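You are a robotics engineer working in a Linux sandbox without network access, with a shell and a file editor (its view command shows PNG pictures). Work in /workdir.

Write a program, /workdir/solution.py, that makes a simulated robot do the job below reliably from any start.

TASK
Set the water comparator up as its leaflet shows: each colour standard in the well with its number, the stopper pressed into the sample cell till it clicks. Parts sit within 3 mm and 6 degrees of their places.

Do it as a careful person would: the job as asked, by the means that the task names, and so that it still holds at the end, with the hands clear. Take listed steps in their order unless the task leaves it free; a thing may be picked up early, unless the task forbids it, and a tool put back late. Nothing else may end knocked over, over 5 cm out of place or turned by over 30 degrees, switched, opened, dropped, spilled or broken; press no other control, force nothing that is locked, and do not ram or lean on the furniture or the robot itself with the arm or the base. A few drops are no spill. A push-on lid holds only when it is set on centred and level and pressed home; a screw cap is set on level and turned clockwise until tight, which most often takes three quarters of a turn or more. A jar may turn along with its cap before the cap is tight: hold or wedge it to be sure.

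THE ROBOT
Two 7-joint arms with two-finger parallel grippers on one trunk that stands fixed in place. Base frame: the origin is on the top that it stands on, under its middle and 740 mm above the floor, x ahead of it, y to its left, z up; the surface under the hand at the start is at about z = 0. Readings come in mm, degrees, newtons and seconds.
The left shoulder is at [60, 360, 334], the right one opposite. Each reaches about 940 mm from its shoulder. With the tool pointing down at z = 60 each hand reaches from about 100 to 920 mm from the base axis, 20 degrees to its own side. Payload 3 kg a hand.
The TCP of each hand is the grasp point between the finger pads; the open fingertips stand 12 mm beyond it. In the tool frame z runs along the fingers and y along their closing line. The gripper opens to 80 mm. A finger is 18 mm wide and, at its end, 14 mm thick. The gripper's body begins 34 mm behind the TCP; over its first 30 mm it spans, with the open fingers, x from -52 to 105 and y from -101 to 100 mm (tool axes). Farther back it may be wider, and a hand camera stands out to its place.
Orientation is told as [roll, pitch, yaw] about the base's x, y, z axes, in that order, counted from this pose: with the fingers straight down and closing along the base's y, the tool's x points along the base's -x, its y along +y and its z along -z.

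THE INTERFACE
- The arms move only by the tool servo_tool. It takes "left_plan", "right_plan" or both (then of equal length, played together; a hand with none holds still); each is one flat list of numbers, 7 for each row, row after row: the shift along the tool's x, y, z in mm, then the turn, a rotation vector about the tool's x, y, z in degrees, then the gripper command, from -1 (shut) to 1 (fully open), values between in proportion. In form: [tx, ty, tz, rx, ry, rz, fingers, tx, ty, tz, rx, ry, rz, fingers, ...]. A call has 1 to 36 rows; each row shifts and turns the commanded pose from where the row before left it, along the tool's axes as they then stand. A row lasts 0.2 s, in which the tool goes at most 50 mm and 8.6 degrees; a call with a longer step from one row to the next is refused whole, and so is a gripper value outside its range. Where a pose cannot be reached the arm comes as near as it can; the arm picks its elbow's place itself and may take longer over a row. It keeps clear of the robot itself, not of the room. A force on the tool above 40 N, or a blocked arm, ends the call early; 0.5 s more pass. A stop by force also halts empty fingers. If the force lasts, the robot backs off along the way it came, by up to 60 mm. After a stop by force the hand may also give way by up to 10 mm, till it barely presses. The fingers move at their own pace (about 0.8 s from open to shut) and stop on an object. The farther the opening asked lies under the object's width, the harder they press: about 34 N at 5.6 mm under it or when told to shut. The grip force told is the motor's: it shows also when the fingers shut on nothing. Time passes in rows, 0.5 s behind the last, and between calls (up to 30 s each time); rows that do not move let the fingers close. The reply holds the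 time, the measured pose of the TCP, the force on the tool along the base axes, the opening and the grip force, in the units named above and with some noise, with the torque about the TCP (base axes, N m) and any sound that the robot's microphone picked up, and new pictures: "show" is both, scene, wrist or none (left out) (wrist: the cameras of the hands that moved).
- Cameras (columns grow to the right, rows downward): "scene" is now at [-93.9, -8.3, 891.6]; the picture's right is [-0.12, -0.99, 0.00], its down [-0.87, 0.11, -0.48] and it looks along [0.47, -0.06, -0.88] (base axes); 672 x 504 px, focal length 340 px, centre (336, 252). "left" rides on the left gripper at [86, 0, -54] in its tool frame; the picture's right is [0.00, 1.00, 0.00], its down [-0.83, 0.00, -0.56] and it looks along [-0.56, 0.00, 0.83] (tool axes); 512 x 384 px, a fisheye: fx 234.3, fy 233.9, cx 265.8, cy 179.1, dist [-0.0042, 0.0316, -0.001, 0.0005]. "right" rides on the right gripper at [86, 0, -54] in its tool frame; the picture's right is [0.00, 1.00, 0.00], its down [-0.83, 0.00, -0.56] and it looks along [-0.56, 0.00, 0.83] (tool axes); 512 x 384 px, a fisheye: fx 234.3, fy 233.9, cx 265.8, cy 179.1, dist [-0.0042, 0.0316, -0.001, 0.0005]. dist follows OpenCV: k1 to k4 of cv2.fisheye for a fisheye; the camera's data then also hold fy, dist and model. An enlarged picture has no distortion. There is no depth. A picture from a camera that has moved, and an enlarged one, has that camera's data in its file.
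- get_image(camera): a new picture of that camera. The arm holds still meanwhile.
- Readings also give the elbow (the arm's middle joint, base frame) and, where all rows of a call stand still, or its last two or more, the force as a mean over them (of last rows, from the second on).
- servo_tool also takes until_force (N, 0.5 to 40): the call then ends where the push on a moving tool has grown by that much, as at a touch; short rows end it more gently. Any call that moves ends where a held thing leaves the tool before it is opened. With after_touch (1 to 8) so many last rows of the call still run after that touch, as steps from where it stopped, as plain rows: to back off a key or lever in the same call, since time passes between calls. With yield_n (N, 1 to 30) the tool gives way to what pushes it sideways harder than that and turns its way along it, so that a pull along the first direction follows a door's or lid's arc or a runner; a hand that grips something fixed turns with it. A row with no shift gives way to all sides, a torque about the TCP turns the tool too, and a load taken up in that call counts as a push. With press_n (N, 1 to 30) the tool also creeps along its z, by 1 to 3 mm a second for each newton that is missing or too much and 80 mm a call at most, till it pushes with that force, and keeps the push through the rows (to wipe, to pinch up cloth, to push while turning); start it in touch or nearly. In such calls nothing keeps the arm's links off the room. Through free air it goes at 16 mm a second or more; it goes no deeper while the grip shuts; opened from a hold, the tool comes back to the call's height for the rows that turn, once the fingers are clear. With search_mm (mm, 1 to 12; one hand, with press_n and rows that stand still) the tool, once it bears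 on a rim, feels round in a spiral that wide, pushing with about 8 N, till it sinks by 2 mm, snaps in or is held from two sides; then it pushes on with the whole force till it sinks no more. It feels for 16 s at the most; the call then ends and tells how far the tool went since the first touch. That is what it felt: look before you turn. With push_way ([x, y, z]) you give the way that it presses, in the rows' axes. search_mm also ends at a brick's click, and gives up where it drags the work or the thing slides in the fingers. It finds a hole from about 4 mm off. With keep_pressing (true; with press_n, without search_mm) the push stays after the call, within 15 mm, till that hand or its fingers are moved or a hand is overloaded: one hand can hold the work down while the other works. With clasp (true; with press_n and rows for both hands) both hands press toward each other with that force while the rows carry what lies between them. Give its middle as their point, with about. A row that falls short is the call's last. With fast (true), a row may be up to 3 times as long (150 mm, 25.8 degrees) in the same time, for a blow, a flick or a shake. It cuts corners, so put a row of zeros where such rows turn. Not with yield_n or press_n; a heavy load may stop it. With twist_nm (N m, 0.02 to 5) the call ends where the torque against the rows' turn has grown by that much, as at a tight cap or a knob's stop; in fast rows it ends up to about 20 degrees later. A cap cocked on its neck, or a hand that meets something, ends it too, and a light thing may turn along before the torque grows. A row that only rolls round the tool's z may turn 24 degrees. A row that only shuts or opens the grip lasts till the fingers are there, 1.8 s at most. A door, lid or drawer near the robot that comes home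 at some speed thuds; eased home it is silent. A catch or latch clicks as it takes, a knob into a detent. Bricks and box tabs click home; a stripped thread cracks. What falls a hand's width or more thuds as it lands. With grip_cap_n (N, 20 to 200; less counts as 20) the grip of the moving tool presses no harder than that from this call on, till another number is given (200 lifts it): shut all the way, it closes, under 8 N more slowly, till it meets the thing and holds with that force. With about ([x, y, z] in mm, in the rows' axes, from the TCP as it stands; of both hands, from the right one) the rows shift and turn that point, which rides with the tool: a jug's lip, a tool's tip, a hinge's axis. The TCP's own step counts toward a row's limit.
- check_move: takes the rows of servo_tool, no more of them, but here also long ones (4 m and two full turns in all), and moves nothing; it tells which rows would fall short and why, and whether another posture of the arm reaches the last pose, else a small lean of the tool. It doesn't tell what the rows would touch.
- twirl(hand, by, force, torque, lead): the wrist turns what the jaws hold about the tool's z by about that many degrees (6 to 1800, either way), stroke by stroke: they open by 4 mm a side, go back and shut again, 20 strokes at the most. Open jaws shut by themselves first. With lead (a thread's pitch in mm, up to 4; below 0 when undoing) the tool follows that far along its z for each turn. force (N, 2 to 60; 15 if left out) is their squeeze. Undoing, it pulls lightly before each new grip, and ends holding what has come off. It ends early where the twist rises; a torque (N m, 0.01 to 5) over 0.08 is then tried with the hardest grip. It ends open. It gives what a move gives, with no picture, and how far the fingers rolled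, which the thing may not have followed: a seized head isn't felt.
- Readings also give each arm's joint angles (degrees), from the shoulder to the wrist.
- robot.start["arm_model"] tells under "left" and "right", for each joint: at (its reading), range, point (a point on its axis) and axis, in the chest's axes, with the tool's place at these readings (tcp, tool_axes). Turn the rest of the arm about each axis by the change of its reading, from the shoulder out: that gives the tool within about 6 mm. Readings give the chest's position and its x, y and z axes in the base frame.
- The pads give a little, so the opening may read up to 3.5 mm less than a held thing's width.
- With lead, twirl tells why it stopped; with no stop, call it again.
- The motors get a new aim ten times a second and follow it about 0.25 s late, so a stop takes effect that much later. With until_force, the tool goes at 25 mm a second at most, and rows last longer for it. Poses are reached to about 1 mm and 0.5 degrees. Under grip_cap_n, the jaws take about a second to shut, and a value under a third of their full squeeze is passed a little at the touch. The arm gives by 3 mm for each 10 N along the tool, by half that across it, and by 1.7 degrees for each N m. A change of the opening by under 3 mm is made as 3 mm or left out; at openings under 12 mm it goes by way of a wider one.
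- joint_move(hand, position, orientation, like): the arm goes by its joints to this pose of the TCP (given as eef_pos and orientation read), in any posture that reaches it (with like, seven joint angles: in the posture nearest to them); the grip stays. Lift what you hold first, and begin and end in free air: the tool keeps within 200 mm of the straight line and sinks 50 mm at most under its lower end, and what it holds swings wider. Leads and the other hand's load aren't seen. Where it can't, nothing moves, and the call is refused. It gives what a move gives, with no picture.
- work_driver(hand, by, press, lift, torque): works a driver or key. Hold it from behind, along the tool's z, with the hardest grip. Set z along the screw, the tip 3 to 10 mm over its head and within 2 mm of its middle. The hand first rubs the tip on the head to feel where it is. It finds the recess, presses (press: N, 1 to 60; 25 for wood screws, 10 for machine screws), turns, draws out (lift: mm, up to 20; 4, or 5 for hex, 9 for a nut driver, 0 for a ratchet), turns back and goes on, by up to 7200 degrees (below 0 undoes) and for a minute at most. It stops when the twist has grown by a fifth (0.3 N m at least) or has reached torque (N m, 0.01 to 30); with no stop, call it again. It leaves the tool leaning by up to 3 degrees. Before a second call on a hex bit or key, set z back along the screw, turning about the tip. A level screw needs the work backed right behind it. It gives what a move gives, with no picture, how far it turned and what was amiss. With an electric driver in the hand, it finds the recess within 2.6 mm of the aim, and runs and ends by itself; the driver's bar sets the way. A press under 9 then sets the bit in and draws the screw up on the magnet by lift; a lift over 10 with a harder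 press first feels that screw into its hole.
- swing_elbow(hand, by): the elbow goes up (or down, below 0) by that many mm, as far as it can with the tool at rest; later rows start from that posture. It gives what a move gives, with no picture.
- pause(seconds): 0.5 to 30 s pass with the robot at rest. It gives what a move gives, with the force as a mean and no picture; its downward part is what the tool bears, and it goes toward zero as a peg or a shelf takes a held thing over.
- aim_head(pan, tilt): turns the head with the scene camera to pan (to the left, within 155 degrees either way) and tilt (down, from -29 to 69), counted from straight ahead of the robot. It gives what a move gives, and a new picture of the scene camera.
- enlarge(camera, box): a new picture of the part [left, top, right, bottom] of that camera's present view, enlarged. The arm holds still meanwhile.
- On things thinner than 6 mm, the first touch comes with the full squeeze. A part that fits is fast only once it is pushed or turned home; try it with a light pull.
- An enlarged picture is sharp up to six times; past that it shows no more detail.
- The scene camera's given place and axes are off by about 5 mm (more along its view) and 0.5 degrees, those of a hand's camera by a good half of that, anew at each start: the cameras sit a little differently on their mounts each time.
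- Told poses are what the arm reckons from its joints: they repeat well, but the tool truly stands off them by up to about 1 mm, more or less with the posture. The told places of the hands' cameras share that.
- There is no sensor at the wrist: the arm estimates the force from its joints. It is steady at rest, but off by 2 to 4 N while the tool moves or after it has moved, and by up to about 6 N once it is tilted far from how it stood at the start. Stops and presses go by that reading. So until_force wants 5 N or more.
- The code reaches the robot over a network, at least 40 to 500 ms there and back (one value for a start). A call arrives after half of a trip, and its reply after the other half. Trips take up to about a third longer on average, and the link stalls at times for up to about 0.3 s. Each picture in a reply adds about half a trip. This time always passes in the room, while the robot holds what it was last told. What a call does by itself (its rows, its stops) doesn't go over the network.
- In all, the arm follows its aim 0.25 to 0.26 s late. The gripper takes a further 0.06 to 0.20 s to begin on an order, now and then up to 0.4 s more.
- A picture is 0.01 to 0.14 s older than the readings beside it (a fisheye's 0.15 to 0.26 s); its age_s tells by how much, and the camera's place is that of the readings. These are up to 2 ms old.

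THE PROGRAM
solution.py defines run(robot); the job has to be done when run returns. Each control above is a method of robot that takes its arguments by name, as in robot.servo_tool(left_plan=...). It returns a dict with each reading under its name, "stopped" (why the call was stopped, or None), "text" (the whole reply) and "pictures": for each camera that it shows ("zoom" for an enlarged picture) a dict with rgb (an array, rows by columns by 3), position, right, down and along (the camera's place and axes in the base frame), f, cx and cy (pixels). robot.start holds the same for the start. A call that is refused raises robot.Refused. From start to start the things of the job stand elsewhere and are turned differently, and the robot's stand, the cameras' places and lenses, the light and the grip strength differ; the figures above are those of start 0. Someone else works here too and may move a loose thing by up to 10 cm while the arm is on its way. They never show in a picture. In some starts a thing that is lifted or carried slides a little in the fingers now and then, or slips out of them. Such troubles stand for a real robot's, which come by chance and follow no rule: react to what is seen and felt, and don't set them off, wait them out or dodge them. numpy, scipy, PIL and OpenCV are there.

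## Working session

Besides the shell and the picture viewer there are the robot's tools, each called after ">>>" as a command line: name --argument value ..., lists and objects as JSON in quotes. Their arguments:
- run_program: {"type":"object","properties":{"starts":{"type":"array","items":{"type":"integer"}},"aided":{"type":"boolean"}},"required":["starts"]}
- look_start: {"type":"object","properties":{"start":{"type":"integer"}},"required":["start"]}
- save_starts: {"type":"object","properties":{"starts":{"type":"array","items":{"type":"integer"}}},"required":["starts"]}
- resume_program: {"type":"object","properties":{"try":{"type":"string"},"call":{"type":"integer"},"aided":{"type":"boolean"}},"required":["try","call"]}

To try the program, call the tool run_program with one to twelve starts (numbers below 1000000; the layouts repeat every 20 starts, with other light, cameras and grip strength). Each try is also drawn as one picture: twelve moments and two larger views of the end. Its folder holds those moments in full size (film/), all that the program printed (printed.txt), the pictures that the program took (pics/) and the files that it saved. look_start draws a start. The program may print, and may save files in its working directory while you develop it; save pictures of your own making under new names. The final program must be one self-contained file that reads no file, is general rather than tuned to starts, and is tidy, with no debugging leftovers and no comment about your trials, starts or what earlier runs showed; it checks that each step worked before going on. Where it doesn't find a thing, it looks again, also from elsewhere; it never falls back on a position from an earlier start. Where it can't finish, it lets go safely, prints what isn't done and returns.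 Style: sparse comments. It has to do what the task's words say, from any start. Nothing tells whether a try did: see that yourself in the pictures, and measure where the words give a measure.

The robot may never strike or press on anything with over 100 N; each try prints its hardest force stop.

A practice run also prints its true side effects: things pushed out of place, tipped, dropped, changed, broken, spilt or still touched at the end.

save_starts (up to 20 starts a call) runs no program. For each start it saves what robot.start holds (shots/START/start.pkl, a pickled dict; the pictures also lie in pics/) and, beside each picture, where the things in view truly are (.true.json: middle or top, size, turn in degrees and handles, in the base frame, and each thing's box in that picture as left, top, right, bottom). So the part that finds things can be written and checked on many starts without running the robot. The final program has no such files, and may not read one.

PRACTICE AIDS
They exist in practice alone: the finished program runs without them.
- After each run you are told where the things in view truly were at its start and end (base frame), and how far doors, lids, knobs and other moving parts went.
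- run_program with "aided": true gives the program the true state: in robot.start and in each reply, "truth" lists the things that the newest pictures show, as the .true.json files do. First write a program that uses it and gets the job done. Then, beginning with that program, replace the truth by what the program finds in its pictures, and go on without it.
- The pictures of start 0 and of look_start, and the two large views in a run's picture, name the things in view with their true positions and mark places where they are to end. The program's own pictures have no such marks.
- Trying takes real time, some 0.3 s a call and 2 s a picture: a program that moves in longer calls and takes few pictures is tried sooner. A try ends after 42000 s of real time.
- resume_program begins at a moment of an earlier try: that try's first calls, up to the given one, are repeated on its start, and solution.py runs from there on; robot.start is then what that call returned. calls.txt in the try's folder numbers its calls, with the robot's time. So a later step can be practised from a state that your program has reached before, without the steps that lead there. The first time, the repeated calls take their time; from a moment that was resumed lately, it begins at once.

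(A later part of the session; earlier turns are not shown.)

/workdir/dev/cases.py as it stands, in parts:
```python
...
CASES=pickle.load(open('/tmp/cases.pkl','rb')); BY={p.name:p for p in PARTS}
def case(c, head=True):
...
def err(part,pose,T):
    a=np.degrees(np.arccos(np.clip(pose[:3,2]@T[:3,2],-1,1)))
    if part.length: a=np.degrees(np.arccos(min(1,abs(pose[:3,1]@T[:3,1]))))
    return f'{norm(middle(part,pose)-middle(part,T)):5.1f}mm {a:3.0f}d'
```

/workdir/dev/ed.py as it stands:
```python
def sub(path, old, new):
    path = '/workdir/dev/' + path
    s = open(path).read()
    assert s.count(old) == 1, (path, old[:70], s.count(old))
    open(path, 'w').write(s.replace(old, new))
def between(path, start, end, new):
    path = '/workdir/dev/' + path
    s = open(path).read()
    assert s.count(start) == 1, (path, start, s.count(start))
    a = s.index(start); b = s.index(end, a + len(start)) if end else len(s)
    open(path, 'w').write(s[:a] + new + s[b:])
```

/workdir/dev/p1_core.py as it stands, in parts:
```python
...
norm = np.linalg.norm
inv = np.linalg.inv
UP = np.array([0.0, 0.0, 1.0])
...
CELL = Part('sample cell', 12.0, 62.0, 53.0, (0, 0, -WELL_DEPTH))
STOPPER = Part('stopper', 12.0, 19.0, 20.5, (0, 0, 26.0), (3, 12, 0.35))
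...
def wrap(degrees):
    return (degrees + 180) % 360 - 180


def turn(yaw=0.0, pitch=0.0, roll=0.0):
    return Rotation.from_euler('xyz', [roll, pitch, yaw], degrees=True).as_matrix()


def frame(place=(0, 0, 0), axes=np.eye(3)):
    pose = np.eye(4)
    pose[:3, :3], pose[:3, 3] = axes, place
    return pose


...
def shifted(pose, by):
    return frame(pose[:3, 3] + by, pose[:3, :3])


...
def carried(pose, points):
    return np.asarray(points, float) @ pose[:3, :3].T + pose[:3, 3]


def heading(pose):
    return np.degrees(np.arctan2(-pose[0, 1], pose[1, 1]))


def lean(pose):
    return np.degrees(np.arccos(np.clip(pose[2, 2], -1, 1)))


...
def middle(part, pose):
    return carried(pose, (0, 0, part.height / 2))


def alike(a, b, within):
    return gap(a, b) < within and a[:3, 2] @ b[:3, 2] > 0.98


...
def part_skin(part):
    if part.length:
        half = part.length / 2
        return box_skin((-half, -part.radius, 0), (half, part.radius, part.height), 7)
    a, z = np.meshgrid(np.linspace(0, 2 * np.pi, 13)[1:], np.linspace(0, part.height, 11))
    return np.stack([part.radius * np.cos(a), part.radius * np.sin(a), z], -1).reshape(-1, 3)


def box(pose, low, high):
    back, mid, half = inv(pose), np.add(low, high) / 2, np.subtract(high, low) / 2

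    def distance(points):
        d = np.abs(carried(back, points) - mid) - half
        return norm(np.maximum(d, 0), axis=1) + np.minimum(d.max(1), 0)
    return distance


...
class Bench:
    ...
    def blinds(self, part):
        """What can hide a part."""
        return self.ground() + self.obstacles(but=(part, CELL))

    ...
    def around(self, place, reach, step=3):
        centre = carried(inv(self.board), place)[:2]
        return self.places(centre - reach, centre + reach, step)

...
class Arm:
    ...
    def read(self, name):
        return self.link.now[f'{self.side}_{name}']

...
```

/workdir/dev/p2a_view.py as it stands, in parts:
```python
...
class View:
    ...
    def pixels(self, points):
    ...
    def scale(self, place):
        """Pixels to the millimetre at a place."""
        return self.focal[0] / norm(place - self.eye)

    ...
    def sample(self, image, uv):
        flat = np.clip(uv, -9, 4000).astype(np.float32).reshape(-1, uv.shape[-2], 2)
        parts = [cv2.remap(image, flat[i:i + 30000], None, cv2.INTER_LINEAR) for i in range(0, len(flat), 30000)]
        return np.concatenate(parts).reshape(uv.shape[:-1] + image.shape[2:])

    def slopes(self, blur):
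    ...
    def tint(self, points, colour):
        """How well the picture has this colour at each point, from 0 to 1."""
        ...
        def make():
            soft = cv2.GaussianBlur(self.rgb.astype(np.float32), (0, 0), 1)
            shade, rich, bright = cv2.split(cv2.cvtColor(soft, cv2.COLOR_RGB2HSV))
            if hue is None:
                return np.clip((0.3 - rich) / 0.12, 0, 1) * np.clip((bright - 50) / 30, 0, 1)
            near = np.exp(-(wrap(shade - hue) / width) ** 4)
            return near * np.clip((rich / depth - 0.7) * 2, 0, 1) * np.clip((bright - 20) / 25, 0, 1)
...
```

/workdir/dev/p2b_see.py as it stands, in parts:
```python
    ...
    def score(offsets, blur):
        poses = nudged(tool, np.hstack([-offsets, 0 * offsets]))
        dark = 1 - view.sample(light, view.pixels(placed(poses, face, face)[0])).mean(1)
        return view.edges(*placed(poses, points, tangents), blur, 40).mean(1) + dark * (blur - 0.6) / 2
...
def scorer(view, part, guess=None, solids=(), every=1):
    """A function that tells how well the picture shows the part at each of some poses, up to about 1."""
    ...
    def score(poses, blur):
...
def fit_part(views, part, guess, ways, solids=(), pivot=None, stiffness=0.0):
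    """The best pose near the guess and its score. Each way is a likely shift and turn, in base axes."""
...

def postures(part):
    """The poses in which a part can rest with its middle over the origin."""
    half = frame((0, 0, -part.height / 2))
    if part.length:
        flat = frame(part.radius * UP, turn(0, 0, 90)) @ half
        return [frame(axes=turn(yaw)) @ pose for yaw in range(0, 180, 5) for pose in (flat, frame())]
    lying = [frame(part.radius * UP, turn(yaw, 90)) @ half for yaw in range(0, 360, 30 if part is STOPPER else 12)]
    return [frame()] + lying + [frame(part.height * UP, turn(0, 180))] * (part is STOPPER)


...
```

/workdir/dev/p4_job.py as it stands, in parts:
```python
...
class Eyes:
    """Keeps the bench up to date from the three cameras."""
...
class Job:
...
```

```bash
cd /workdir; cat dev/p4_job.py
```

```text
# ---------------------------------------------------------------- looking

class Eyes:
    """Keeps the bench up to date from the three cameras."""

    def __init__(self, link, bench):
        self.link, self.bench = link, bench
        self.mounts, self.head_fix = {}, np.eye(4)

    def calibrate(self, arm):
        """Takes the camera's pose from the better of two looks at the open fingers."""
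        picture = self.link('get_image', camera=arm.side)['pictures'][arm.side]
        mount, fit = fit_pads(View(picture), arm.pose, arm.opening)
        if fit > self.mounts.get(arm, (None, -1))[1]:
            self.mounts[arm] = mount, fit

    def hand(self, arm, reply=None):
        reply = reply or self.link('get_image', camera=arm.side)
        return View(reply['pictures'][arm.side], arm.pose @ self.mounts[arm][0])

    def head(self, picture):
        return View(picture, self.head_fix @ told_pose(picture))

    def whole(self):
        return self.head(self.link('get_image', camera='scene')['pictures']['scene'])

    def enlarged(self, whole, points):
        uv = np.clip(whole.pixels(points), 0, whole.size)
        corners = [int(v) for v in (*uv.min(0), *uv.max(0))]
        return self.head(self.link('enlarge', camera='scene', box=corners)['pictures']['zoom'])

    def overview(self):
        """Finds the board, the block and the leaflet, and gives a sharp view of the bench from above."""
        for pan, tilt in ((0, 62), (35, 52), (-35, 52)):
            whole = self.head(self.link('aim_head', pan=pan, tilt=tilt)['pictures']['scene'])
            board = find_board(whole)
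            if board is None:
                continue
            tiles = [carried(board, grid((-260, y - 195), (190, y + 195), 30).reshape(-1, 3)) for y in (-350, 350, 0)]
            span = np.vstack(tiles)[:, :2]
            view = top_view([whole] + [self.enlarged(whole, tile) for tile in tiles], span.min(0), span.max(0), 0.75)
            board = fit_board(view, board)
            block = fit_block(view, board @ frame((-43, 0, BLOCK_TOP)), 115, range(-36, 37, 3))
            leaflet = fit_leaflet(whole, board)
            if block is not None and leaflet is not None:
                self.bench.board, self.bench.block, self.bench.leaflet = board, block, leaflet
                return view
        raise Trouble('the comparator is not in sight')

    def block(self, view):
        """Updates the block's pose from a hand's camera."""
        block = fit_block(view, self.bench.block)
        if block is None:
            block = fit_block(view, self.bench.block, 110, range(-30, 31, 3))
        if block is None:
            raise Trouble('the labels on the block are not in sight')
        step = block @ inv(self.bench.block)
        for part, pose in self.bench.parts.items():
            if self.bench.seated(part):
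                self.bench.parts[part] = step @ pose
        self.bench.block = block

    def best(self, views, part, guesses, reach):
        """The best fit of a part near any of the guesses, and its score; a fit in a socket is favoured."""
        solids, sockets = self.bench.blinds(part), self.bench.sockets(part)
        found, top = None, -1
        for guess in guesses:
            pose, fit = fit_part(views, part, guess, on_floor(part, guess, reach), solids, stiffness=0.003)
            if any(alike(pose, socket, 6) for socket in sockets):
                fit += 0.08
            elif not self.bench.carries(part, pose):
                fit -= 0.2
            if fit > top:
                found, top = pose, fit
        return found, top

    def search(self, view, part, places, guess=None):
        """Looks for a part near the guess or in its sockets, then over these places; notes it if it is found."""
        sockets = [pose for pose in self.bench.sockets(part) if view.shows(middle(part, pose))]
        found = self.best([view], part, [] if guess is None else self.bench.levels(part, guess), 4)
        if found[1] < 0.85:
            found = max(found, self.best([view], part, sockets, 2.5), key=lambda f: f[1])
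        places = places[view.shows(places)]
        if len(places) and (found[1] < 0.85 or lean(found[0]) > 10):
            guesses = candidates(view, part, places[::3] if part.length else places, 8)
            guesses = [level for guess in guesses for level in self.bench.levels(part, guess)]
            found = max(found, self.best([view], part, guesses, 3), key=lambda f: f[1])
        if found[1] > SEEN[part]:
            self.bench.parts[part] = found[0]
        return found[1] > SEEN[part]

    def close_up(self, view, part):
        """Updates a part's pose from close by, also if it has been moved."""
        guess = self.bench.parts.pop(part)
        if not self.search(view, part, self.bench.around(middle(part, guess), 130), guess):
            raise Trouble(f'the {part.name} is not where it was seen')
        pose = self.bench.parts[part]
        if part.length and alike(pose, guess, 15):
            # Seen edge on, the screen doesn't show where its ends are.
            self.bench.parts[part] = pose @ frame((carried(inv(pose), guess[:3, 3])[0], 0, 0))
        return self.bench.parts[part]

    def still_there(self, view, part):
        """False if the picture should show the part where it was last seen, and doesn't."""
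        pose = self.bench.parts[part]
        return self.bench.exposed(part, pose, view.eye) < 0.75 or self.best([view], part, [pose], 1.5)[1] > 0.4

    def in_hand(self, view, plan):
        """Updates how a part sits in the fingers. It can slide down and turn between the pads."""
        tool, hidden = plan.arm.pose, []
        held = tool @ plan.hold
        ways = np.zeros((5, 6))
        ways[0, :3], ways[1, :3], ways[2, 3:], ways[3, :3], ways[4, 3:] = UP, tool[:3, 0], tool[:3, 1], tool[:3, 1], UP
        spread = np.array([2.0, 0.5, 1.2, 0.3])
        if plan.part.length:
            spread = np.array([1.0, 3.0, 1.2, 0.8, 0.3])
            hidden = [box(held @ frame((-55 * plan.far_end, 0, 0)), (-100, -20, -20), (100, 20, 100))]
        for doubt in (np.ones(5), np.array([2.5, 3, 8, 1, 1])):
            scaled = (ways * doubt[:, None])[:len(spread)] * spread[:, None]
            pose, fit = fit_part([view], plan.part, held, scaled, hidden, tool[:3, 3], 0.012)
            if fit > 0.6:
                break
        if fit > 0.4:
            hold = inv(tool) @ pose
            flat = (1, 0 if plan.part.length else 1, 1)
            plan.hold = axis_frame(hold[:3, 3] * flat, unit(hold[:3, 2] * flat), plan.hold[:3, 1])


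# ---------------------------------------------------------------- the job

class Job:
    def __init__(self, robot):
        self.link, self.bench = Link(robot), Bench()
        self.arms = [Arm(self.link, side) for side in ('left', 'right')]
        self.planner, self.eyes = Planner(self.arms, self.bench), Eyes(self.link, self.bench)
        self.done = set()

    def swing(self, arm, bearing):
        """Takes the empty hand high round its shoulder. Going by the joints keeps the elbow on top."""
        start = arm.bearing(arm.pose[:3, 3])
        bearings = np.linspace(start, bearing, int(abs(bearing - start) // 65) + 2)
        ring = [tool_frame(arm.shoulder * (1, 1, 0) + turn(b) @ (420, 0, 350), b) for b in bearings]
        if gap(arm.pose, ring[0]) > 20:
            arm.move(shifted(arm.pose, max(0, 230 - arm.pose[2, 3]) * UP), step=25)
            arm.fingers = 1.0
            arm.move(ring[0], step=45)
            arm.lift_elbow()
        for pose, joints in zip(ring[1:], arm.postures(ring[1:])[0]):
            self.link('joint_move', hand=arm.side, position=pose[:3, 3].tolist(),
                      orientation=[0.0, 0.0, float(heading(pose))], like=joints.tolist())

    def park(self, arm):
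        if arm.load is not None:
            arm.feel([(arm.pose[2, 3], 4)], 6)
            self.let_go(arm.load)
        if not arm.parked:
            self.swing(arm, PARK * arm.sign)

    def go(self, arm, goal, step=35.0, rest=2, **options):
        return arm.move(*self.planner.route(arm, goal), step=step, rest=rest, **options)

    def visit(self, poses):
        """Brings the hand that has it easiest to one of the poses, and gives its view from there."""
        strains = [(strain, arm, pose) for arm in self.arms
                   for pose, strain in zip(poses, arm.strain(poses, self.planner.room())) if np.isfinite(strain)]
        for _, arm, pose in sorted(strains, key=lambda s: s[0]):
            self.clear_for(arm)
            if arm.reaches(pose):
                return arm, self.eyes.hand(arm, self.go(arm, pose, show='wrist'))
        raise Trouble('neither hand gets there')

    def clear_for(self, arm):
        self.park(self.arms[arm is self.arms[0]])
        if arm.parked:
            self.swing(arm, -50 * arm.sign)
        arm.lift_elbow()

    def begin(self):
        """Calibrates the hands' cameras on their fingers, and the head's on the block as a hand sees it."""
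        for arm in self.arms:
            self.eyes.calibrate(arm)
            self.park(arm)
            self.eyes.calibrate(arm)
        view = self.eyes.overview()
        told = self.bench.block
        over = shifted(told, 110 * UP)
        _, near = self.visit([tool_frame(carried(over, (0, y, 0)), heading(told)) for y in (0, -60, 60)])
        self.eyes.block(near)
        if gap(told, self.bench.block) < 30:
            fix = self.bench.block @ inv(told)
            self.eyes.head_fix, view.pose = fix @ self.eyes.head_fix, fix @ view.pose
            self.bench.board = fit_board(view, frame((fix @ self.bench.board)[:3, 3] * (1, 1, 0), turn(heading(self.bench.board))))
            self.bench.leaflet = fix @ self.bench.leaflet
        self.take_stock(view)

    def take_stock(self, view):
        places = self.bench.places((-250, -520), (140, 520), 4)
        for part in reversed(PARTS):
            self.bench.parts.pop(part, None)
            if part is CELL and self.bench.seated(STOPPER):
                self.bench.parts[part] = self.bench.seat(part)
            else:
                self.eyes.search(view, part, places)
        self.done = {part for part in self.done if self.bench.seated(part)}

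    def survey(self):
        for arm in self.arms:
            self.park(arm)
        self.take_stock(self.eyes.overview())

    def seek(self, part):
        """Looks with the hands' cameras where the head's doesn't see."""
        places = self.bench.places((-250, -520), (140, 520), 4)
        for y, yaw in ((-230, -90), (230, 90), (60, -90), (-60, 90), (-330, 0), (330, 0)):
            poses = [tool_frame(carried(self.bench.board, (x, y, 230)), heading(self.bench.board) + yaw) for x in (-50, 20)]
            try:
                _, view = self.visit(poses)
            except Trouble:
                continue
            if self.eyes.search(view, part, places[norm(places - view.eye, axis=1) < 520]):
                return
        raise Trouble(f'the {part.name} is nowhere to be seen')

    def choose(self, part):
        for plan in self.planner.moves(part, self.bench.parts[part]):
            self.clear_for(plan.arm)
            stops = [shifted(pose, rise * UP) for pose in (plan.pick, plan.place) for rise in (90, 0, 90)]
            if plan.arm.reaches(*stops):
                return plan
        raise Trouble(f'neither hand can take the {part.name}')

    def take(self, plan):
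        """Looks, reaches down, looks again and grips. False if the part isn't where the plan has it."""
        arm, part = plan.arm, plan.part
        planned = self.bench.parts[part]
        arm.fingers = plan.opening / 40 - 1
        view = self.eyes.hand(arm, self.go(arm, shifted(plan.pick, HOVER * UP), show='wrist'))
        if not alike(self.eyes.close_up(view, part), planned, 7):
            return False
        pick = follow(part, planned, self.bench.parts[part]) @ plan.pick
        arm.move(shifted(pick, HOVER * UP), step=10)
        reply = arm.move(pick, step=5, rest=2, until_force=8, show='wrist')
        if reply['stopped']:
            raise Trouble(f'the hand met something on its way to the {part.name}')
        if not self.eyes.still_there(self.eyes.hand(arm, reply), part):
            arm.move(shifted(arm.pose, HOVER * UP), step=12)
            return False
        arm.move(pick, rest=1)
        hold = inv(arm.pose) @ pick @ plan.hold
        arm.grip(0)
        if not -4 < arm.opening - plan.width < 2 or arm.opening < 1.5:
            arm.grip(plan.opening)
            raise Trouble(f'the fingers missed the {part.name}')
        plan.hold[[0, 2], 3] = hold[[0, 2], 3]
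        arm.load = plan
        del self.bench.parts[part]
        arm.move(shifted(arm.pose, 35 * UP), step=10)
        return True

    def poise(self, arm, goal):
        for _ in range(3):
            arm.move(goal, step=8, rest=1)
            if norm((arm.pose - goal)[:2, 3]) < 0.35:
                break

    def sight_seat(self, plan, reply):
        """Sets the plan's target and hold right from what is seen above the seat."""
        part, before = plan.part, self.bench.block
        view = self.eyes.hand(plan.arm, reply)
        if part is SCREEN:
            self.sight_slot(plan, view)
        else:
            self.eyes.block(view)
            self.eyes.in_hand(view, plan)
        plan.target = frame(self.bench.seat(part)[:3, 3], (self.bench.block @ inv(before) @ plan.target)[:3, :3])
        if part is STOPPER and self.eyes.best([view], CELL, [self.bench.seat(CELL)], 1)[1] < 0.5:
            self.done.discard(CELL)
            raise Trouble('the sample cell is not in its well')

    def sight_slot(self, plan, view):
        """The hand's camera sees the screen edge on: it tells where the slot runs, the head's where it ends."""
        whole = self.eyes.whole()
        side = self.eyes.enlarged(whole, carried(self.bench.block, box_skin((-45, -150, 0), (60, 150, 90), 300)))
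        block = fit_block(side, self.bench.block, 110, range(-30, 31, 3))
        if block is None:
            raise Trouble('the labels on the block are not in sight')
        if gap(block, self.bench.block) > 6:
            self.bench.block = block
            return
        self.bench.block = fit_slot(view, self.bench.block)
        side.pose = self.bench.block @ inv(block) @ side.pose
        self.eyes.in_hand(side, plan)

    def insert(self, plan):
        arm, part = plan.arm, plan.part
        depth = 8.0 if part is STOPPER else WELL_DEPTH
        aside = self.bench.block[:3, 0] * (-10 if part is SCREEN else 0)
        for attempt in range(5):
            for _ in range(3):
                aim = plan.place
                self.sight_seat(plan, self.go(arm, shifted(aim, aside + (depth + 16) * UP), step=25, show='wrist'))
                if gap(aim, plan.place) < 6:
                    break
            if part is SCREEN:
                down = self.slide_in(plan, (1, 2, 1, 3, 0)[attempt])
            else:
                self.poise(arm, shifted(plan.place, (depth + 4) * UP))
                down = self.press(plan) if part is STOPPER else self.sink(plan)
            if down:
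                return
            arm.move(shifted(arm.pose, (depth + (25 if part is SCREEN else 10) - self.height(plan)) * UP), step=5)
        raise Trouble(f'the {part.name} does not go in')

    def height(self, plan):
        return (plan.arm.pose @ plan.hold)[2, 3] - plan.target[2, 3]

    def feel_for_hole(self, arm, force):
        down = [float(v) for v in -arm.pose[2, :3]]
        arm.play([arm.pose] * 10, press_n=force, search_mm=4, push_way=down)

    def sink(self, plan):
        """Lowers a part into its well, slowly at the mouth and the floor. Tells whether it is down."""
        for force in (10, 16, 20):
            height = self.height(plan)
            if height > 2:
                plan.arm.feel([(min(9, height - 2), 1.5), (height - 13, 4), (8, 1)], force)
            if force == 16 and self.height(plan) > WELL_DEPTH - 4:
                self.feel_for_hole(plan.arm, 12)
        return self.height(plan) < 3.5

    def slide_in(self, plan, past):
        """The slot is barely longer than the screen: one corner dips in and finds the slot's end, then the other sinks."""
        end = plan.far_end
        corner = frame((end * SCREEN.length / 2, 0, 0))

        def tool(along, depth, tilt):
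            dip = frame((end * along, 0, WELL_DEPTH - depth), turn(0, end * tilt))
            return plan.target @ corner @ dip @ inv(corner) @ inv(plan.hold)
        self.poise(plan.arm, tool(-4, -4, 4))
        marks = [(-4, -4, 4), (-4, 6, 4), (past, 6, 4), (past, 6, 0), (past / 2, 12, 0)]
        path = [tool(*mark) for a, b, rows in zip(marks, marks[1:], (7, 4, 7, 3))
                for mark in np.linspace(a, b, rows + 1)[1:]]
        if plan.arm.play(path, until_force=14)['stopped']:
            return False
        plan.arm.feel([(self.height(plan) - 4, 3), (8, 1)], 12)
        return self.height(plan) < 6

    def press(self, plan):
        """Presses the stopper into the cell. Tells whether it clicked."""
        self.link.sounds.clear()
        plan.arm.feel([(self.height(plan) + 12, 1)], 30)
        if not self.clicked() and self.height(plan) > 3:
            plan.arm.move(shifted(plan.arm.pose, 8 * UP), step=4)
            self.feel_for_hole(plan.arm, 30)
        return self.clicked() or self.height(plan) < 3

    def clicked(self):
        return any('snap' in sound or 'click' in sound for sound in self.link.sounds)

    def let_go(self, plan):
        """Opens, draws back and looks at how the part stands."""
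        arm, part = plan.arm, plan.part
        pushed = arm.read('contact_force')[2]
        if pushed > 8:
            arm.move(shifted(arm.pose, 0.25 * pushed * UP))
        self.bench.parts[part], arm.load = arm.pose @ plan.hold, None
        arm.grip(min(plan.width + 7, 80))
        return self.eyes.hand(arm, arm.move(shifted(arm.pose, HOVER * UP), step=12, rest=2, show='wrist'))

    def set_down(self, plan):
        self.go(plan.arm, shifted(plan.place, 25 * UP), step=25, rest=1)
        plan.arm.feel([(16, 4), (18, 1.2)], 6)
        self.eyes.close_up(self.let_go(plan), plan.part)

    def check(self, view, part):
        """Counts a part as done if the picture shows it down in its seat."""
        seat = self.bench.seat(part)
        if part is SCREEN:
            # The hand's camera sees it edge on, so the next survey is its check.
            return self.done.add(part)
        ways = [(0, 0, 4, 0, 0, 0), (0.3, 0, 0, 0, 0, 0), (0, 0.4, 0, 0, 0, 0)]
        pose, fit = fit_part([view], part, seat, ways, self.bench.blinds(part), stiffness=0.01)
        if fit < 0.4:
            raise Trouble(f'the {part.name} is not in its place')
        self.bench.parts[part] = pose
        if pose[2, 3] - seat[2, 3] < 3 and (part is not STOPPER or self.clicked()):
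            self.done.add(part)

    def push_home(self, part):
        """Presses with shut fingertips on a part that stands in its seat but may not be down."""
        top = carried(self.bench.seat(part), (0, 0, part.height + 12))
        yaws = np.array([-90, 90] if part is SCREEN else [0, -20, 20]) + heading(self.bench.block)
        arm, _ = self.visit([tool_frame(top + 35 * UP, yaw, pitch) for yaw in yaws for pitch in (0, 10)])
        arm.grip(0)
        self.link.sounds.clear()
        arm.feel([(22, 4), (26, 1)], 33 if part is STOPPER else 10)
        rest = arm.pose[2, 3] - top[2]
        arm.move(shifted(arm.pose, 45 * UP), step=10)
        if rest > 2.5:
            raise Trouble(f'the {part.name} does not go down')
        self.done.add(part)

    def advance(self, part):
        """One step toward having the part in its seat."""
        if part not in self.bench.parts:
            self.seek(part)
        if self.bench.seated(part):
            return self.push_home(part)
        plan = self.choose(part)
        seating = gap(plan.target, self.bench.seat(part)) < 1
        if not self.take(plan):
            return
        if seating:
            self.insert(plan)
            self.check(self.let_go(plan), part)
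        else:
            self.set_down(plan)

    def free_hands(self):
        """Stands a held part on the bench."""
        for arm in self.arms:
            plan = arm.load
            if plan is not None:
                arm.move(shifted(arm.pose, 35 * UP), step=10)
                plan.target = self.planner.refuge(plan)
                self.set_down(plan)

    def install(self, part):
        for _ in range(9):
            if part in self.done or (part is STOPPER and CELL not in self.done):
                return
            try:
                self.advance(part)
            except Trouble as trouble:
                print(f'{trouble}; looking again')
                self.persist(self.free_hands)
                self.persist(self.survey)

    def persist(self, step):
        for _ in range(3):
            try:
                step()
                return True
            except Trouble as trouble:
                print(trouble)
        return False

    def run(self):
        if not self.persist(self.begin):
            return
        for _ in range(3):
            for part in PARTS:
                self.install(part)
            self.persist(self.survey)
            if len(self.done) == len(PARTS):
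                return


def run(robot):
    job = Job(robot)
    job.run()
    left = [part.name for part in PARTS if part not in job.done]
    print(f'not done: {", ".join(left)}' if left else 'the comparator is set up')
```

```bash
cd /workdir; cat dev/spy.py dev/truth.py dev/build.sh dev/sum.sh dev/drop.py dev/x_drop1.py dev/x_drop2.py dev/cases.py dev/mkcases.py dev/data.py dev/ed.py dev/show.py dev/t27.py
```

```text
# ---- dev instrumentation
import sys, pickle, time, traceback
np.set_printoptions(suppress=True, precision=1, linewidth=200)
_run, REC, TRUTH = run, [], {}
def _truth(part):
    t = TRUTH.get(part.name)
    return t and true_pose(part, t)
def _err(part, pose):
    T = _truth(part)
    return '' if T is None or pose is None else f'err {middle(part, pose) - middle(part, T)} ax {np.degrees(np.arccos(np.clip(pose[:3,2] @ T[:3,2], -1, 1))):.0f}'
_call = Link.__call__
def _spy(self, control, **a):
    r = _call(self, control, **a)
    self.n = getattr(self, 'n', 0) + 1
    for t in r.get('truth', []): TRUTH[t['name'].replace(' colour', '').replace('cell stopper', 'stopper')] = t
    ex = [l[:110] for l in r['text'].split('\n') if l and 'joints allow' not in l and 'stops so far' not in l and not l.startswith(('t:', 'left_', 'right_', 'chest', 'head pan'))]
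    if control in ('servo_tool', 'check_move') and (ex and ('fall short' in r['text'] or control == 'servo_tool') or 'until_force' in a or 'press_n' in a):
        s = 'left' if 'left_plan' in a else 'right'
        print(f'      #{self.n} {control}', self.now['t'], s, self.now[s + '_eef_pos'], 'F', self.now[s + '_contact_force'], 'w', self.now[s + '_grip_width'], ex or '')
    for cam, p in r.get('pictures', {}).items():
        q = {k: v for k, v in p.items() if k != 'rgb'}; q['png'] = cv2.imencode('.png', p['rgb'])[1]
        REC.append(dict(n=self.n, tag=sys._getframe(1).f_code.co_name, cam=cam, pic=q, truth=dict(TRUTH), now={k: v for k, v in self.now.items() if k.startswith(('left_', 'right_'))}))
    return r
Link.__call__ = _spy
def _wrap(cls, name, say):
    f = getattr(cls, name)
    def g(self, *a, **k):
        t0 = time.process_time(); r = f(self, *a, **k); dt = time.process_time() - t0
        s = say(self, r, *a)
        if s: print(f'  [{len(REC) - 1}]', name, s, f'({dt:.0f}s)' if dt > 3 else ''); sys.stdout.flush()
        return r
    setattr(cls, name, g)
_d = lambda part, p: 'None' if p is None else f'{middle(part, p)} lean {lean(p):.0f}'
_wrap(Eyes, 'best', lambda s, r, v, part, g, reach: len(g) and (len(v[0].rgb) == 384 or r[1] < 0.9) and f'{part.name} n{len(g)} {_d(part, r[0])} fit {r[1]:.2f} {_err(part, r[0])}')
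_wrap(Eyes, 'block', lambda s, r, v: f'{s.bench.block[:3, 3]} {heading(s.bench.block):.2f}')
_wrap(Eyes, 'overview', lambda s, r: f'board {s.bench.board[:2, 3]} block {s.bench.block[:3, 3]} {heading(s.bench.block):.2f}')
_wrap(Job, 'choose', lambda s, p, part: f'=== {part.name} {p.arm.side} {p.arm.angles(p.pick)[:2].round()} > {p.arm.angles(p.place)[:2].round()} slack {p.opening - p.width} to {_d(part, p.target)} #{s.link.n}')
_wrap(Job, 'check', lambda s, r, v, part: f'{part.name} {s.bench.parts[part][:3, 3] - s.bench.seat(part)[:3, 3]} done {part in s.done}')
_wrap(Job, 'sink', lambda s, r, p: f'height {s.height(p):.1f}')
_wrap(Job, 'slide_in', lambda s, r, p, a: f'{r} height {s.height(p):.1f}')
_wrap(Job, 'clear_for', lambda s, r, a: abs(a.read('joint angles')[2]) > 20 and f'j {a.read("joint angles")}')
_wrap(Job, 'press', lambda s, r, p: f'height {s.height(p):.1f} {s.link.sounds}')
_wrap(Job, 'push_home', lambda s, r, p: f'{p.name} {s.link.sounds}')
_wrap(Job, 'take_stock', lambda s, r, v: 'missing ' + str([p.name for p in PARTS if p not in s.bench.parts]) + ' done %d' % len(s.done))
_in = Eyes.in_hand
def _in2(self, views, plan):
    h = plan.hold.copy(); _in(self, views, plan)
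    print(f'  [{len(REC) - 1}] in_hand moved', (plan.hold - h)[:3, 3], f'{angle_between(h, plan.hold):.1f}deg', _err(plan.part, plan.arm.pose @ plan.hold))
Eyes.in_hand = _in2
def run(robot):
    out = sys.stdout; sys.stdout = open('log.txt', 'w')
    try: _run(robot)
    except Exception: traceback.print_exc(file=sys.stdout)
    finally:
        pickle.dump(REC, open('records.pkl', 'wb')); sys.stdout.close(); sys.stdout = out
        print(*[l for l in open('log.txt') if not l.startswith(' ')][-8:], sep='')


def true_pose(part, t):
    c = np.array(t['centre'], float)
    if part.length:
        R = turn(t['yaw'], 0, t['tilt'])
    else:
        R = turn(t['yaw'], 0, t['tilt'])
    return frame(c - R[:, 2] * part.height / 2, R)


def from_truth(bench, things):
    T = {t['name'].replace(' colour', '').replace('cell stopper', 'stopper'): t for t in things}
    if 'blue parts board' in T:
        t = T['blue parts board']; bench.board = frame((*t['centre'][:2], 0), turn(t['yaw'] + 90))
    elif bench.board is None:
        bench.board = frame(np.array(T['opal screen']['centre']) * (1, 1, 0) - (95, -200, 0))
    if 'comparator block' in T:
        t = T['comparator block']; bench.block = frame((*t['centre'][:2], 52), turn(t['yaw'] + 90)) @ frame((-10, 0, 0))
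    elif bench.block is None:
        bench.block = bench.board @ frame((-43, 0, 52))
    if 'comparator leaflet' in T:
        t = T['comparator leaflet']; bench.leaflet = frame((*t['centre'][:2], 0), turn(t['yaw'] + 90)) @ frame((-97, 0, 0), turn(0, 29))
    for part in PARTS:
        if part.name in T:
            bench.parts[part] = true_pose(part, T[part.name])
    return T
cd /workdir/dev
case $1 in
 final) cat p1_core.py p2a_view.py p2b_see.py p3_plan.py p4_job.py > ../solution.py;;
 *) cat p1_core.py p2a_view.py p2b_see.py p3_plan.py p4_job.py truth.py spy.py $1 > ../solution.py;;
esac
python3 -m py_compile ../solution.py && wc -l ../solution.py; rm -rf ../__pycache__
# usage: sh dev/sum.sh 014  -> one-line digests of a batch's logs
for d in /workdir/runs/$1_*; do
 echo "$(basename $d): picks $(grep -c '===' $d/log.txt) sinks $(grep -c 'sink height' $d/log.txt) slide $(grep 'slide_in' $d/log.txt | awk '{printf "%s/%s ", $3, $5}') press $(grep 'press height' $d/log.txt | awk '{printf "%s ", $4}') short $(grep -c 'fall short' $d/log.txt) search $(grep -c 'sank\|spiral\|felt' $d/log.txt) limit $(grep -c 'passed its limit' $d/log.txt) push $(grep -c push_home $d/log.txt) j3 $(grep -c 'clear_for' $d/log.txt) | $(grep -v '^ ' $d/log.txt | sort | uniq -c | tr -s ' ' | tr '\n' ';' | cut -c1-260)"
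done

# ---- dev: forced drops.  DROPS: part -> travel (mm) after which the fingers open
DROPS, _trav = {}, {}
_play = Arm.play
def _play2(self, poses, show='none', **o):
    part = self.load and self.load.part
    if part in DROPS and not o.get('until_force'):
        last = self.pose
        for k, p in enumerate(poses[:32]):
            _trav[part] = _trav.get(part, 0) + gap(last, p); last = p
            if _trav[part] > DROPS[part]:
                rows = np.array(self.rows(poses[:k + 3])).reshape(-1, 7)
                rows[k:, 6] = min(1, (self.load.width + 14) / 40 - 1)
                self.link('servo_tool', **{self.side + '_plan': rows.ravel().tolist()})
                self.link('pause', seconds=0.6); self.load = None; del DROPS[part]; self.grip(0)
                print(f' DROPPED {part.name} after {_trav[part]:.0f} mm at {self.pose[:3, 3]}')
                raise Trouble(f'the {part.name} slipped out of the fingers')
    return _play(self, poses, show, **o)
Arm.play = _play2
def _rng(robot): return np.random.default_rng(int(abs(robot.start['pictures']['scene']['position'][0]) * 1000 + robot.start['pictures']['scene']['rgb'][::7, ::7].sum()))

def _run(robot):
    rng = _rng(robot); DROPS[SCREEN] = rng.uniform(30, 270)
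    job = Job(robot); job.begin()
    for part in PARTS[:-1]: job.install(part)
    try: job.advance(SCREEN)
    except Trouble as t: print(t)
    job.survey(); T = TRUTH['opal screen']; print('SCREEN', T, 'call', job.link.n)
    c = np.array(T['centre'])
    for yaws, h in (((0, 20, -20), 130), ((90, -90), 130), ((T['yaw'], T['yaw'] + 180), 80)):
        try: job.visit([tool_frame(c + h * UP, y) for y in yaws])
        except Trouble as t: print(t)

def _run(robot):
    rng = _rng(robot)
    for part in [CELL, STOPPER] + [STANDARDS[i] for i in rng.choice(6, 3, replace=False)]: DROPS[part] = rng.uniform(40, 220)
    job = Job(robot); job.begin()
    for part in PARTS[:-1]:
        for _ in range(5):
            if part in job.done or (part is STOPPER and CELL not in job.done): break
            armed = part in DROPS
            try: job.advance(part)
            except Trouble as t:
                print(' ', t); job.persist(job.free_hands); job.persist(job.survey)
                if armed and part not in DROPS:
                    T = TRUTH[part.name]; c = np.array(T['centre'])
                    for yaws, h in (((0, 20, -20), 110), ((90, -90), 110)):
                        try: job.visit([tool_frame(c + h * UP, y) for y in yaws])
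                        except Trouble as t: print(' ', t)
                    T = TRUTH[part.name]; print(' LANDED', len(REC), part.name, T['centre'], T['tilt'], T['yaw'], 'seen', _d(part, job.bench.parts.get(part)))
    print('not done', [p.name for p in PARTS[:-1] if p not in job.done])
exec(open('/workdir/dev/data.py').read())
CASES=pickle.load(open('/tmp/cases.pkl','rb')); BY={p.name:p for p in PARTS}
def case(c, head=True):
    b=Bench(); from_truth(b,c['truth'].values()); part=BY[c['name']]; T=b.parts.pop(part)
    if part is SCREEN and c['run']=='018_start47': T=frame(middle(part,T),turn(-90,8))@frame((0,0,-35))
    top=None
    if head:
        ctr=b.board[:2,3]; top=top_view([View(p) for p in c['head']],ctr-(260,545),ctr+(190,545),0.75)
        blk=fit_block(top,b.block,30)
        if blk is not None: top.pose=b.block@inv(blk)@top.pose
    return b,part,T,top,[View(p,pose) for p,pose in c['hands']]
def err(part,pose,T):
    a=np.degrees(np.arccos(np.clip(pose[:3,2]@T[:3,2],-1,1)))
    if part.length: a=np.degrees(np.arccos(min(1,abs(pose[:3,1]@T[:3,1]))))
    return f'{norm(middle(part,pose)-middle(part,T)):5.1f}mm {a:3.0f}d'
exec(open('/workdir/dev/data.py').read())
import re
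cases=[]
for run in sorted(glob.glob('/workdir/runs/01[89]_*')):
    run=run.split('/')[-1]; R=records(run); M=mounts(R); log=open(f'/workdir/runs/{run}/log.txt').read()
    drops=[(int(m[1]),m[2]) for m in re.finditer(r'LANDED (\d+) ([a-z ]+) \[',log)] or [(len(R),'opal screen')]
    for n,name in drops:
        k=max(i for i in range(n) if R[i]['cam']=='scene')
        cases.append(dict(run=run,n=n,name=name,head=[r['pic'] for r in R[k:k+4]],hands=[(r['pic'],tool_of(r)@M[r['cam']]) for r in R[k+4:n]],truth=R[n-1]['truth']))
pickle.dump(cases,open('/tmp/cases.pkl','wb')); print(len(cases))
import pickle, glob, json, time, sys
for _f in ('p1_core','p2a_view','p2b_see','p3_plan','truth'):
    try: exec(open(f'/workdir/dev/{_f}.py').read())
    except FileNotFoundError: pass
def records(run):
    R = pickle.load(open(f'/workdir/runs/{run}/records.pkl', 'rb'))
    for r in R: r['pic']['rgb'] = cv2.imdecode(r['pic'].pop('png'), 1); r['side'] = r.get('of', r['cam'])
    return R
def tool_of(r, side=None):
    side = side or r['side']; a = r['now'][side + '_orientation']
    return tool_frame(r['now'][side + '_eef_pos'], a[2], a[1], a[0])
RUNS = sorted(d.split('/')[-2] for d in glob.glob('/workdir/runs/*/records.pkl') if d.split('/')[-2][:3] in ('009', '010'))
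def draw(view, pts, im=None, col=(0, 255, 0), k=1):
    if im is None: im = cv2.resize(view.rgb, None, fx=k, fy=k, interpolation=cv2.INTER_CUBIC)
    for u, v in (view.pixels(np.asarray(pts, float).reshape(-1, 3)) + 0.5) * k - 0.5:
        if abs(u) < 9000 and abs(v) < 9000: cv2.circle(im, (int(round(u * 8)), int(round(v * 8))), 8, col, -1, cv2.LINE_AA, 3)
    return im
def sheet(ims, cols=3, w=448, out='/workdir/pics/a.png'):
    ims = [cv2.resize(i, (w, w * 3 // 4), interpolation=cv2.INTER_AREA) for i in ims]
    ims += [np.zeros_like(ims[0])] * (-len(ims) % cols)
    cv2.imwrite(out, np.vstack([np.hstack(ims[i:i + cols]) for i in range(0, len(ims), cols)])[..., ::-1])
np.set_printoptions(suppress=True,linewidth=200,precision=2)
def shot(s):
    S=pickle.load(open(f'/workdir/shots/{s}/start.pkl','rb'))
    T=[t for c in ['scene','left','right'] for t in json.load(open(f'/workdir/shots/{s}/pics/000_{c}.true.json'))['things']]
    return S,T
def hand_view(r, off):
    return View(r['pic'], tool_of(r)@off)
def offsets(R):
    return {r['cam']:fit_pads(View(r['pic']),tool_of(r),80)[0] for r in R if r['tag']=='fingers' and r['cam']!='zoom'}
def mosaic(R,i=0):
    views=[View(r['pic']) for r in R[i:i+4]]; b=Bench(); from_truth(b,R[i]['truth'].values()); c=b.board[:2,3]
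    return top_view(views,c-(260,540),c+(190,540),1/1.3), b
exec(open('/workdir/dev/p4_job.py').read())
def mounts(R):
    M = {}
    for r in R[:4]:
        m, fit = fit_pads(View(r['pic']), tool_of(r), 80)
        if fit > M.get(r['cam'], (0, -1))[1]: M[r['cam']] = m, fit
    return {k: v[0] for k, v in M.items()}
def bench_of(r):
    b = Bench(); from_truth(b, r['truth'].values()); return b
def sub(path, old, new):
    path = '/workdir/dev/' + path
    s = open(path).read()
    assert s.count(old) == 1, (path, old[:70], s.count(old))
    open(path, 'w').write(s.replace(old, new))
def between(path, start, end, new):
    path = '/workdir/dev/' + path
    s = open(path).read()
    assert s.count(start) == 1, (path, start, s.count(start))
    a = s.index(start); b = s.index(end, a + len(start)) if end else len(s)
    open(path, 'w').write(s[:a] + new + s[b:])
exec(open('/workdir/dev/data.py').read())
run=sys.argv[1]; R=records(run)
idx=[int(a) for a in sys.argv[2:]]
ims=[]
for i in idx:
    im=np.ascontiguousarray(R[i]['pic']['rgb']); cv2.putText(im,str(i),(5,20),0,0.7,(255,255,0),2); ims.append(im)
sheet(ims,cols=2 if len(ims)<=4 else 3,w=512 if len(ims)<=4 else 448)
exec(open('/workdir/dev/cases.py').read())
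for c in CASES:
    if c['name'] not in ('sample cell','opal screen'): continue
    b,part,T,top,hands=case(c); E=Eyes(None,b); t0=time.time()
    places=b.places((-250,-520),(140,520),4)
    G=candidates(top,part,places[::3] if part.length else places,30)
    rank=[i for i,g in enumerate(G) if norm(middle(part,g)-middle(part,T))<(30 if part.length else 12)]
    tf=[fit_part([v],part,T,on_floor(part,T,2),b.blinds(part))[1] for v in [top]+hands]
    print(c['run'],c['name'][:4],middle(part,T),f'{lean(T):.0f}','rank',rank[:3],'true fits',np.array(tf),f'{time.time()-t0:.0f}s')
```

```bash
cd /workdir; sh dev/build.sh final
mkdir -p dev/v1 && cp dev/p[1-4]*.py dev/v1/; ls /tmp/cases.pkl; cat > dev/t28.py <<'E'
exec(open('/workdir/dev/cases.py').read())
for i,c in enumerate(CASES):
    b,part,T,top,hands=case(c,False)
    print(i,c['run'][4:],c['name'][:6],carried(inv(b.board),middle(part,T)).round(),f'lean {lean(T):.0f} hd {heading(T):.0f}' ,len(hands), end=' | ' if i%2==0 else '\n')
E
python3 dev/t28.py
```

```text
1573 ../solution.py
/tmp/cases.pkl
0 start40 opal s [  47. -115.   47.] lean 0 hd -90 3 | 1 start41 opal s [  85. -184.   65.] lean 0 hd -90 3
2 start43 opal s [ 26. -72.  47.] lean 0 hd -91 3 | 3 start45 opal s [  46. -125.   14.] lean 90 hd -90 3
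4 start46 opal s [-20.  -5.  80.] lean 33 hd -90 3 | 5 start47 opal s [ -2. -13.  73.] lean 8 hd -90 3
6 start49 opal s [ 26. -65.  47.] lean 0 hd -90 3 | 7 start50 opal s [ 21. -65.  47.] lean 0 hd -90 3
8 start54 opal s [ 46. -30.  20.] lean 80 hd -90 3 | 9 start56 opal s [ 17. -58.  47.] lean 0 hd -90 3
10 start57 opal s [ 39. -98.  47.] lean 0 hd -91 3 | 11 start59 opal s [  95. -207.   47.] lean 0 hd -90 3
12 start60 sample [ -37. -170.   43.] lean 0 hd 126 2 | 13 start60 stoppe [  50. -126.   22.] lean 180 hd 128 2
14 start60 yellow [-65. 272.  44.] lean 90 hd -27 2 | 15 start60 blue s [ 20. 295.  49.] lean 0 hd -90 2
16 start60 purple [-92. 164.  20.] lean 90 hd 45 2 | 17 start62 sample [-21.  28.  64.] lean 90 hd -18 2
18 start62 teal s [-215.  122.    8.] lean 90 hd -45 2 | 19 start62 blue s [ 20. 295.  49.] lean 0 hd -81 2
20 start62 purple [-56. 232.  44.] lean 90 hd 180 2 | 21 start63 sample [-219. -245.   12.] lean 90 hd 63 0
22 start63 teal s [-55. 199.  49.] lean 0 hd -90 2 | 23 start63 blue s [ 20. 295.  49.] lean 0 hd -96 2
24 start63 purple [-56. 300.  44.] lean 90 hd 179 2 | 25 start64 sample [-61. -33.  64.] lean 90 hd 14 2
26 start64 yellow [-127.  279.   20.] lean 90 hd -90 2 | 27 start64 teal s [-61. 170.  40.] lean 53 hd -158 2
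28 start64 blue s [  4. 201.  73.] lean 0 hd -85 2 | 29 start66 sample [-52. -46.  64.] lean 90 hd -158 2
30 start66 stoppe [ -21. -307.   22.] lean 0 hd -59 0 | 31 start66 teal s [-283.  182.    8.] lean 90 hd 7 0
32 start66 blue s [ 20. 231.  44.] lean 90 hd 175 2 | 33 start66 purple [-256.  152.    8.] lean 90 hd -170 0
34 start67 sample [ -80. -280.   43.] lean 0 hd 30 2 | 35 start67 stoppe [  33. -205.   22.] lean 0 hd 28 2
36 start67 orange [ 20. 246.  49.] lean 0 hd -90 2 | 37 start67 green  [-18. 103.  89.] lean 0 hd -90 2
38 start67 teal s [-178.  154.    8.] lean 90 hd 90 0 | 39 start68 sample [ -89. -167.   43.] lean 0 hd 148 2
40 start68 stoppe [ -20. -271.   22.] lean 0 hd -146 2 | 41 start68 green  [  4. 160.  20.] lean 90 hd -45 2
42 start68 teal s [-51. 146.  49.] lean 0 hd -90 2 | 43 start68 purple [-56. 234.  73.] lean 0 hd -90 2
44 start70 sample [-149. -156.   19.] lean 104 hd -62 2 | 45 start70 green  [ -8. 196.  44.] lean 89 hd -87 2
46 start70 blue s [ 20. 295.  49.] lean 0 hd -90 0 | 47 start70 purple [-53. 145.  49.] lean 0 hd -90 2
48 start71 sample [-126.  -65.   24.] lean 91 hd 91 2 | 49 start71 green  [-18. 109.  89.] lean 1 hd -101 2
50 start71 blue s [  8. 214.  73.] lean 0 hd -90 2 | 51 start71 purple [-44. 183.  44.] lean 89 hd -6 2
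52 start76 sample [ -83. -243.   43.] lean 0 hd 144 2 | 53 start76 stoppe [  15. -199.   22.] lean 0 hd 39 2
54 start76 orange [ -7. 192.  73.] lean 0 hd -90 2 | 55 start76 green  [ 20. 200.  49.] lean 0 hd -80 2
56 start76 purple [-55. 229.  73.] lean 0 hd -90 2 | 
```

```bash
cd /workdir; cat > /tmp/e1.py <<'E'
exec(open('dev/ed.py').read())
between('p2b_see.py', 'def postures(part):', None, '''def any_way(part):
    """The ways in which a part can be off if it may lean on something."""
    return np.diag([6, 6, 3, 3, 6, 3] if part.length else [3, 3, 3, 8, 8, 8])


def postures(part, leaning):
    """The poses in which a part can rest with its middle over the origin."""
    if part.length:
        tilts = (0, 90, 30, -30) + (55, -55, 75, -75) * leaning
        return [spun_over(resting(part, tilt), yaw) for tilt in tilts for yaw in range(0, 180, 5)]
    tilts = (90,) + (30, 55, 75, 105, 130) * leaning
    lying = [spun_over(resting(part, tilt), yaw) for tilt in tilts for yaw in range(0, 360, 30 if part is STOPPER else 12)]
    return [frame()] + lying + [resting(part, 180)] * (leaning or part is STOPPER)


def candidates(views, part, places, count, leaning=False):
    """The likeliest resting poses of a part over these places, no two of them alike."""
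    scores = [scorer(view, part, every=3) for view in views]
    blur = np.clip(round(2 * views[0].scale(places.mean(0))), 2, 4)

    def promise(view, rest):
        if part is CELL:
            energy = view.sample(view.slopes(4 * blur), view.pixels(places + middle(part, rest)))
            return energy[:, 0] + energy[:, 2] > 60
        return view.tint(places + carried(rest, (0, 0, 0.45 * part.height)), part.colour) > 0.2
    found = []
    for rest in postures(part, leaning):
        worth = np.mean([promise(view, rest) for view in views], 0) > 0.4
        if worth.any():
            poses = np.tile(rest, (worth.sum(), 1, 1))
            poses[:, :3, 3] += places[worth]
            fits = np.concatenate([sum(score(poses[i:i + 4000], blur) for score in scores)
                                   for i in range(0, len(poses), 4000)])
            found += [(fits[i], poses[i]) for i in np.argsort(-fits)[:40]]
    kept = []
    for _, pose in sorted(found, key=lambda f: -f[0]):
        if all(norm(middle(part, pose) - middle(part, k)) > 12 or pose[:3, 2] @ k[:3, 2] < 0.6 for k in kept):
            kept.append(pose)
            if len(kept) == count:
                break
    return kept
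''')
sub('p1_core.py', '''def box(pose, low, high):''', '''def resting(part, tilt, yaw=0.0):
    """The pose of a part that leans by that much, with its middle over the origin and its lowest point at z = 0."""
    pose = frame(axes=turn(yaw, 0, tilt) if part.length else turn(yaw, tilt)) @ frame((0, 0, -part.height / 2))
    return shifted(pose, -carried(pose, part_skin(part))[:, 2].min() * UP)


def box(pose, low, high):''')
sub('p2b_see.py', 'spun_over(resting(part, tilt), yaw) for tilt in tilts for yaw in range(0, 180, 5)', 'resting(part, tilt, yaw) for tilt in tilts for yaw in range(0, 180, 5)')
sub('p2b_see.py', 'spun_over(resting(part, tilt), yaw) for tilt in tilts for yaw in range(0, 360', 'resting(part, tilt, yaw) for tilt in tilts for yaw in range(0, 360')
sub('p2a_view.py', '''                return np.clip((0.3 - rich) / 0.12, 0, 1) * np.clip((bright - 50) / 30, 0, 1)''',
'''                pale = np.where(np.abs(wrap(shade - 45)) < 40, 0.5, 0.3)
                return np.clip((pale - rich) / 0.12, 0, 1) * np.clip((bright - 50) / 30, 0, 1)''')
sub('p4_job.py', 'guesses = candidates(view, part,', 'guesses = candidates([view], part,')
sub('p4_job.py', '''    def close_up(self, view, part):''', '''    def study(self, views, part, place):
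        """The best fit of a part near a place in several views, however it lies or leans, and its score."""
        reach, step = (63, 9) if part.length else (32, 4)
        near = self.bench.around(place, reach, step)
        places = np.vstack([near * (1, 1, 0) + level * UP for level in np.unique(near[:, 2])])
        sockets = [pose for pose in self.bench.sockets(part) if norm(middle(part, pose) - place) < 2 * reach]
        solids = self.bench.blinds(part)
        fits = [fit_part(views, part, guess, any_way(part), solids, stiffness=0.003)
                for guess in candidates(views, part, places, 8, leaning=True) + sockets]
        pose, _ = max(fits, key=lambda f: f[1])
        return fit_part(views, part, pose, any_way(part) / 2, solids, stiffness=0.003)

    def close_up(self, view, part):''')
E
python3 /tmp/e1.py; cat > dev/t29.py <<'E'
exec(open('/workdir/dev/cases.py').read())
rng=np.random.default_rng(1); k=int(sys.argv[1])
for i,c in enumerate(CASES):
    if i%2!=k or not c['hands']: continue
    b,part,T,top,hands=case(c,False); E=Eyes(None,b); t0=time.time()
    place=middle(part,T)+rng.uniform(-1,1,3)*(30 if part.length else 15)*np.array([1,1,0])
    pose,fit=E.study(hands,part,place); dt=time.time()-t0
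    neg=CELL if part is not CELL else STOPPER
    b.parts[part]=T; b.parts.pop(neg,None); nf=E.study(hands,neg,place)[1] if i%3==0 else 0
    print(i,c['name'][:6],f'lean {lean(T):.0f}',err(part,pose,T),f'fit {fit:.2f} neg {nf:.2f} {dt:.0f}s',flush=True)
E
export OMP_NUM_THREADS=1 OPENBLAS_NUM_THREADS=1; (timeout 560 python3 dev/t29.py 0 > /tmp/o0 2>&1 &  timeout 560 python3 dev/t29.py 1 > /tmp/o1 2>&1; wait); paste /tmp/o0 /tmp/o1
```

```text
0 opal s lean 0   1.5mm   1d fit 1.10 neg 0.58 30s	1 opal s lean 0   1.4mm   0d fit 1.15 neg 0.00 20s
2 opal s lean 0   4.4mm   1d fit 1.04 neg 0.00 25s	3 opal s lean 90   2.0mm   1d fit 1.20 neg 0.42 24s
4 opal s lean 33   1.6mm   0d fit 1.28 neg 0.00 24s	5 opal s lean 8   1.8mm   0d fit 1.19 neg 0.00 24s
6 opal s lean 0   5.0mm   2d fit 1.04 neg 0.61 25s	7 opal s lean 0   1.2mm   2d fit 1.18 neg 0.00 26s
8 opal s lean 80   0.8mm   1d fit 1.29 neg 0.00 27s	9 opal s lean 0   3.5mm   1d fit 1.12 neg 0.70 26s
10 opal s lean 0   2.1mm   1d fit 1.16 neg 0.00 22s	11 opal s lean 0   0.3mm   1d fit 1.18 neg 0.00 20s
Traceback (most recent call last):	13 stoppe lean 180   0.9mm 158d fit 0.94 neg 0.00 3s
  File "/workdir/dev/t29.py", line 9, in <module>	15 blue s lean 0   0.9mm   1d fit 0.93 neg 0.51 6s
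    b.parts[part]=T; b.parts.pop(neg,None); nf=E.study(hands,neg,place)[1] if i%3==0 else 0	17 sample lean 90   1.3mm 174d fit 0.80 neg 0.00 8s
  File "<string>", line 103, in study	23 blue s lean 0   1.1mm   3d fit 0.83 neg 0.00 5s
ValueError: max() iterable argument is empty	25 sample lean 90   1.5mm 177d fit 0.78 neg 0.00 8s
	27 teal s lean 53   2.3mm  17d fit 0.94 neg 0.55 5s
	29 sample lean 90   1.1mm   1d fit 0.92 neg 0.00 8s
	35 stoppe lean 0   1.6mm  17d fit 1.11 neg 0.00 3s
	37 green  lean 0   1.6mm   0d fit 1.16 neg 0.00 6s
	Traceback (most recent call last):
	  File "/workdir/dev/t29.py", line 9, in <module>
	    b.parts[part]=T; b.parts.pop(neg,None); nf=E.study(hands,neg,place)[1] if i%3==0 else 0
	                                               ~~~~~~~^^^^^^^^^^^^^^^^^
	  File "<string>", line 103, in study
	ValueError: max() iterable argument is empty
```

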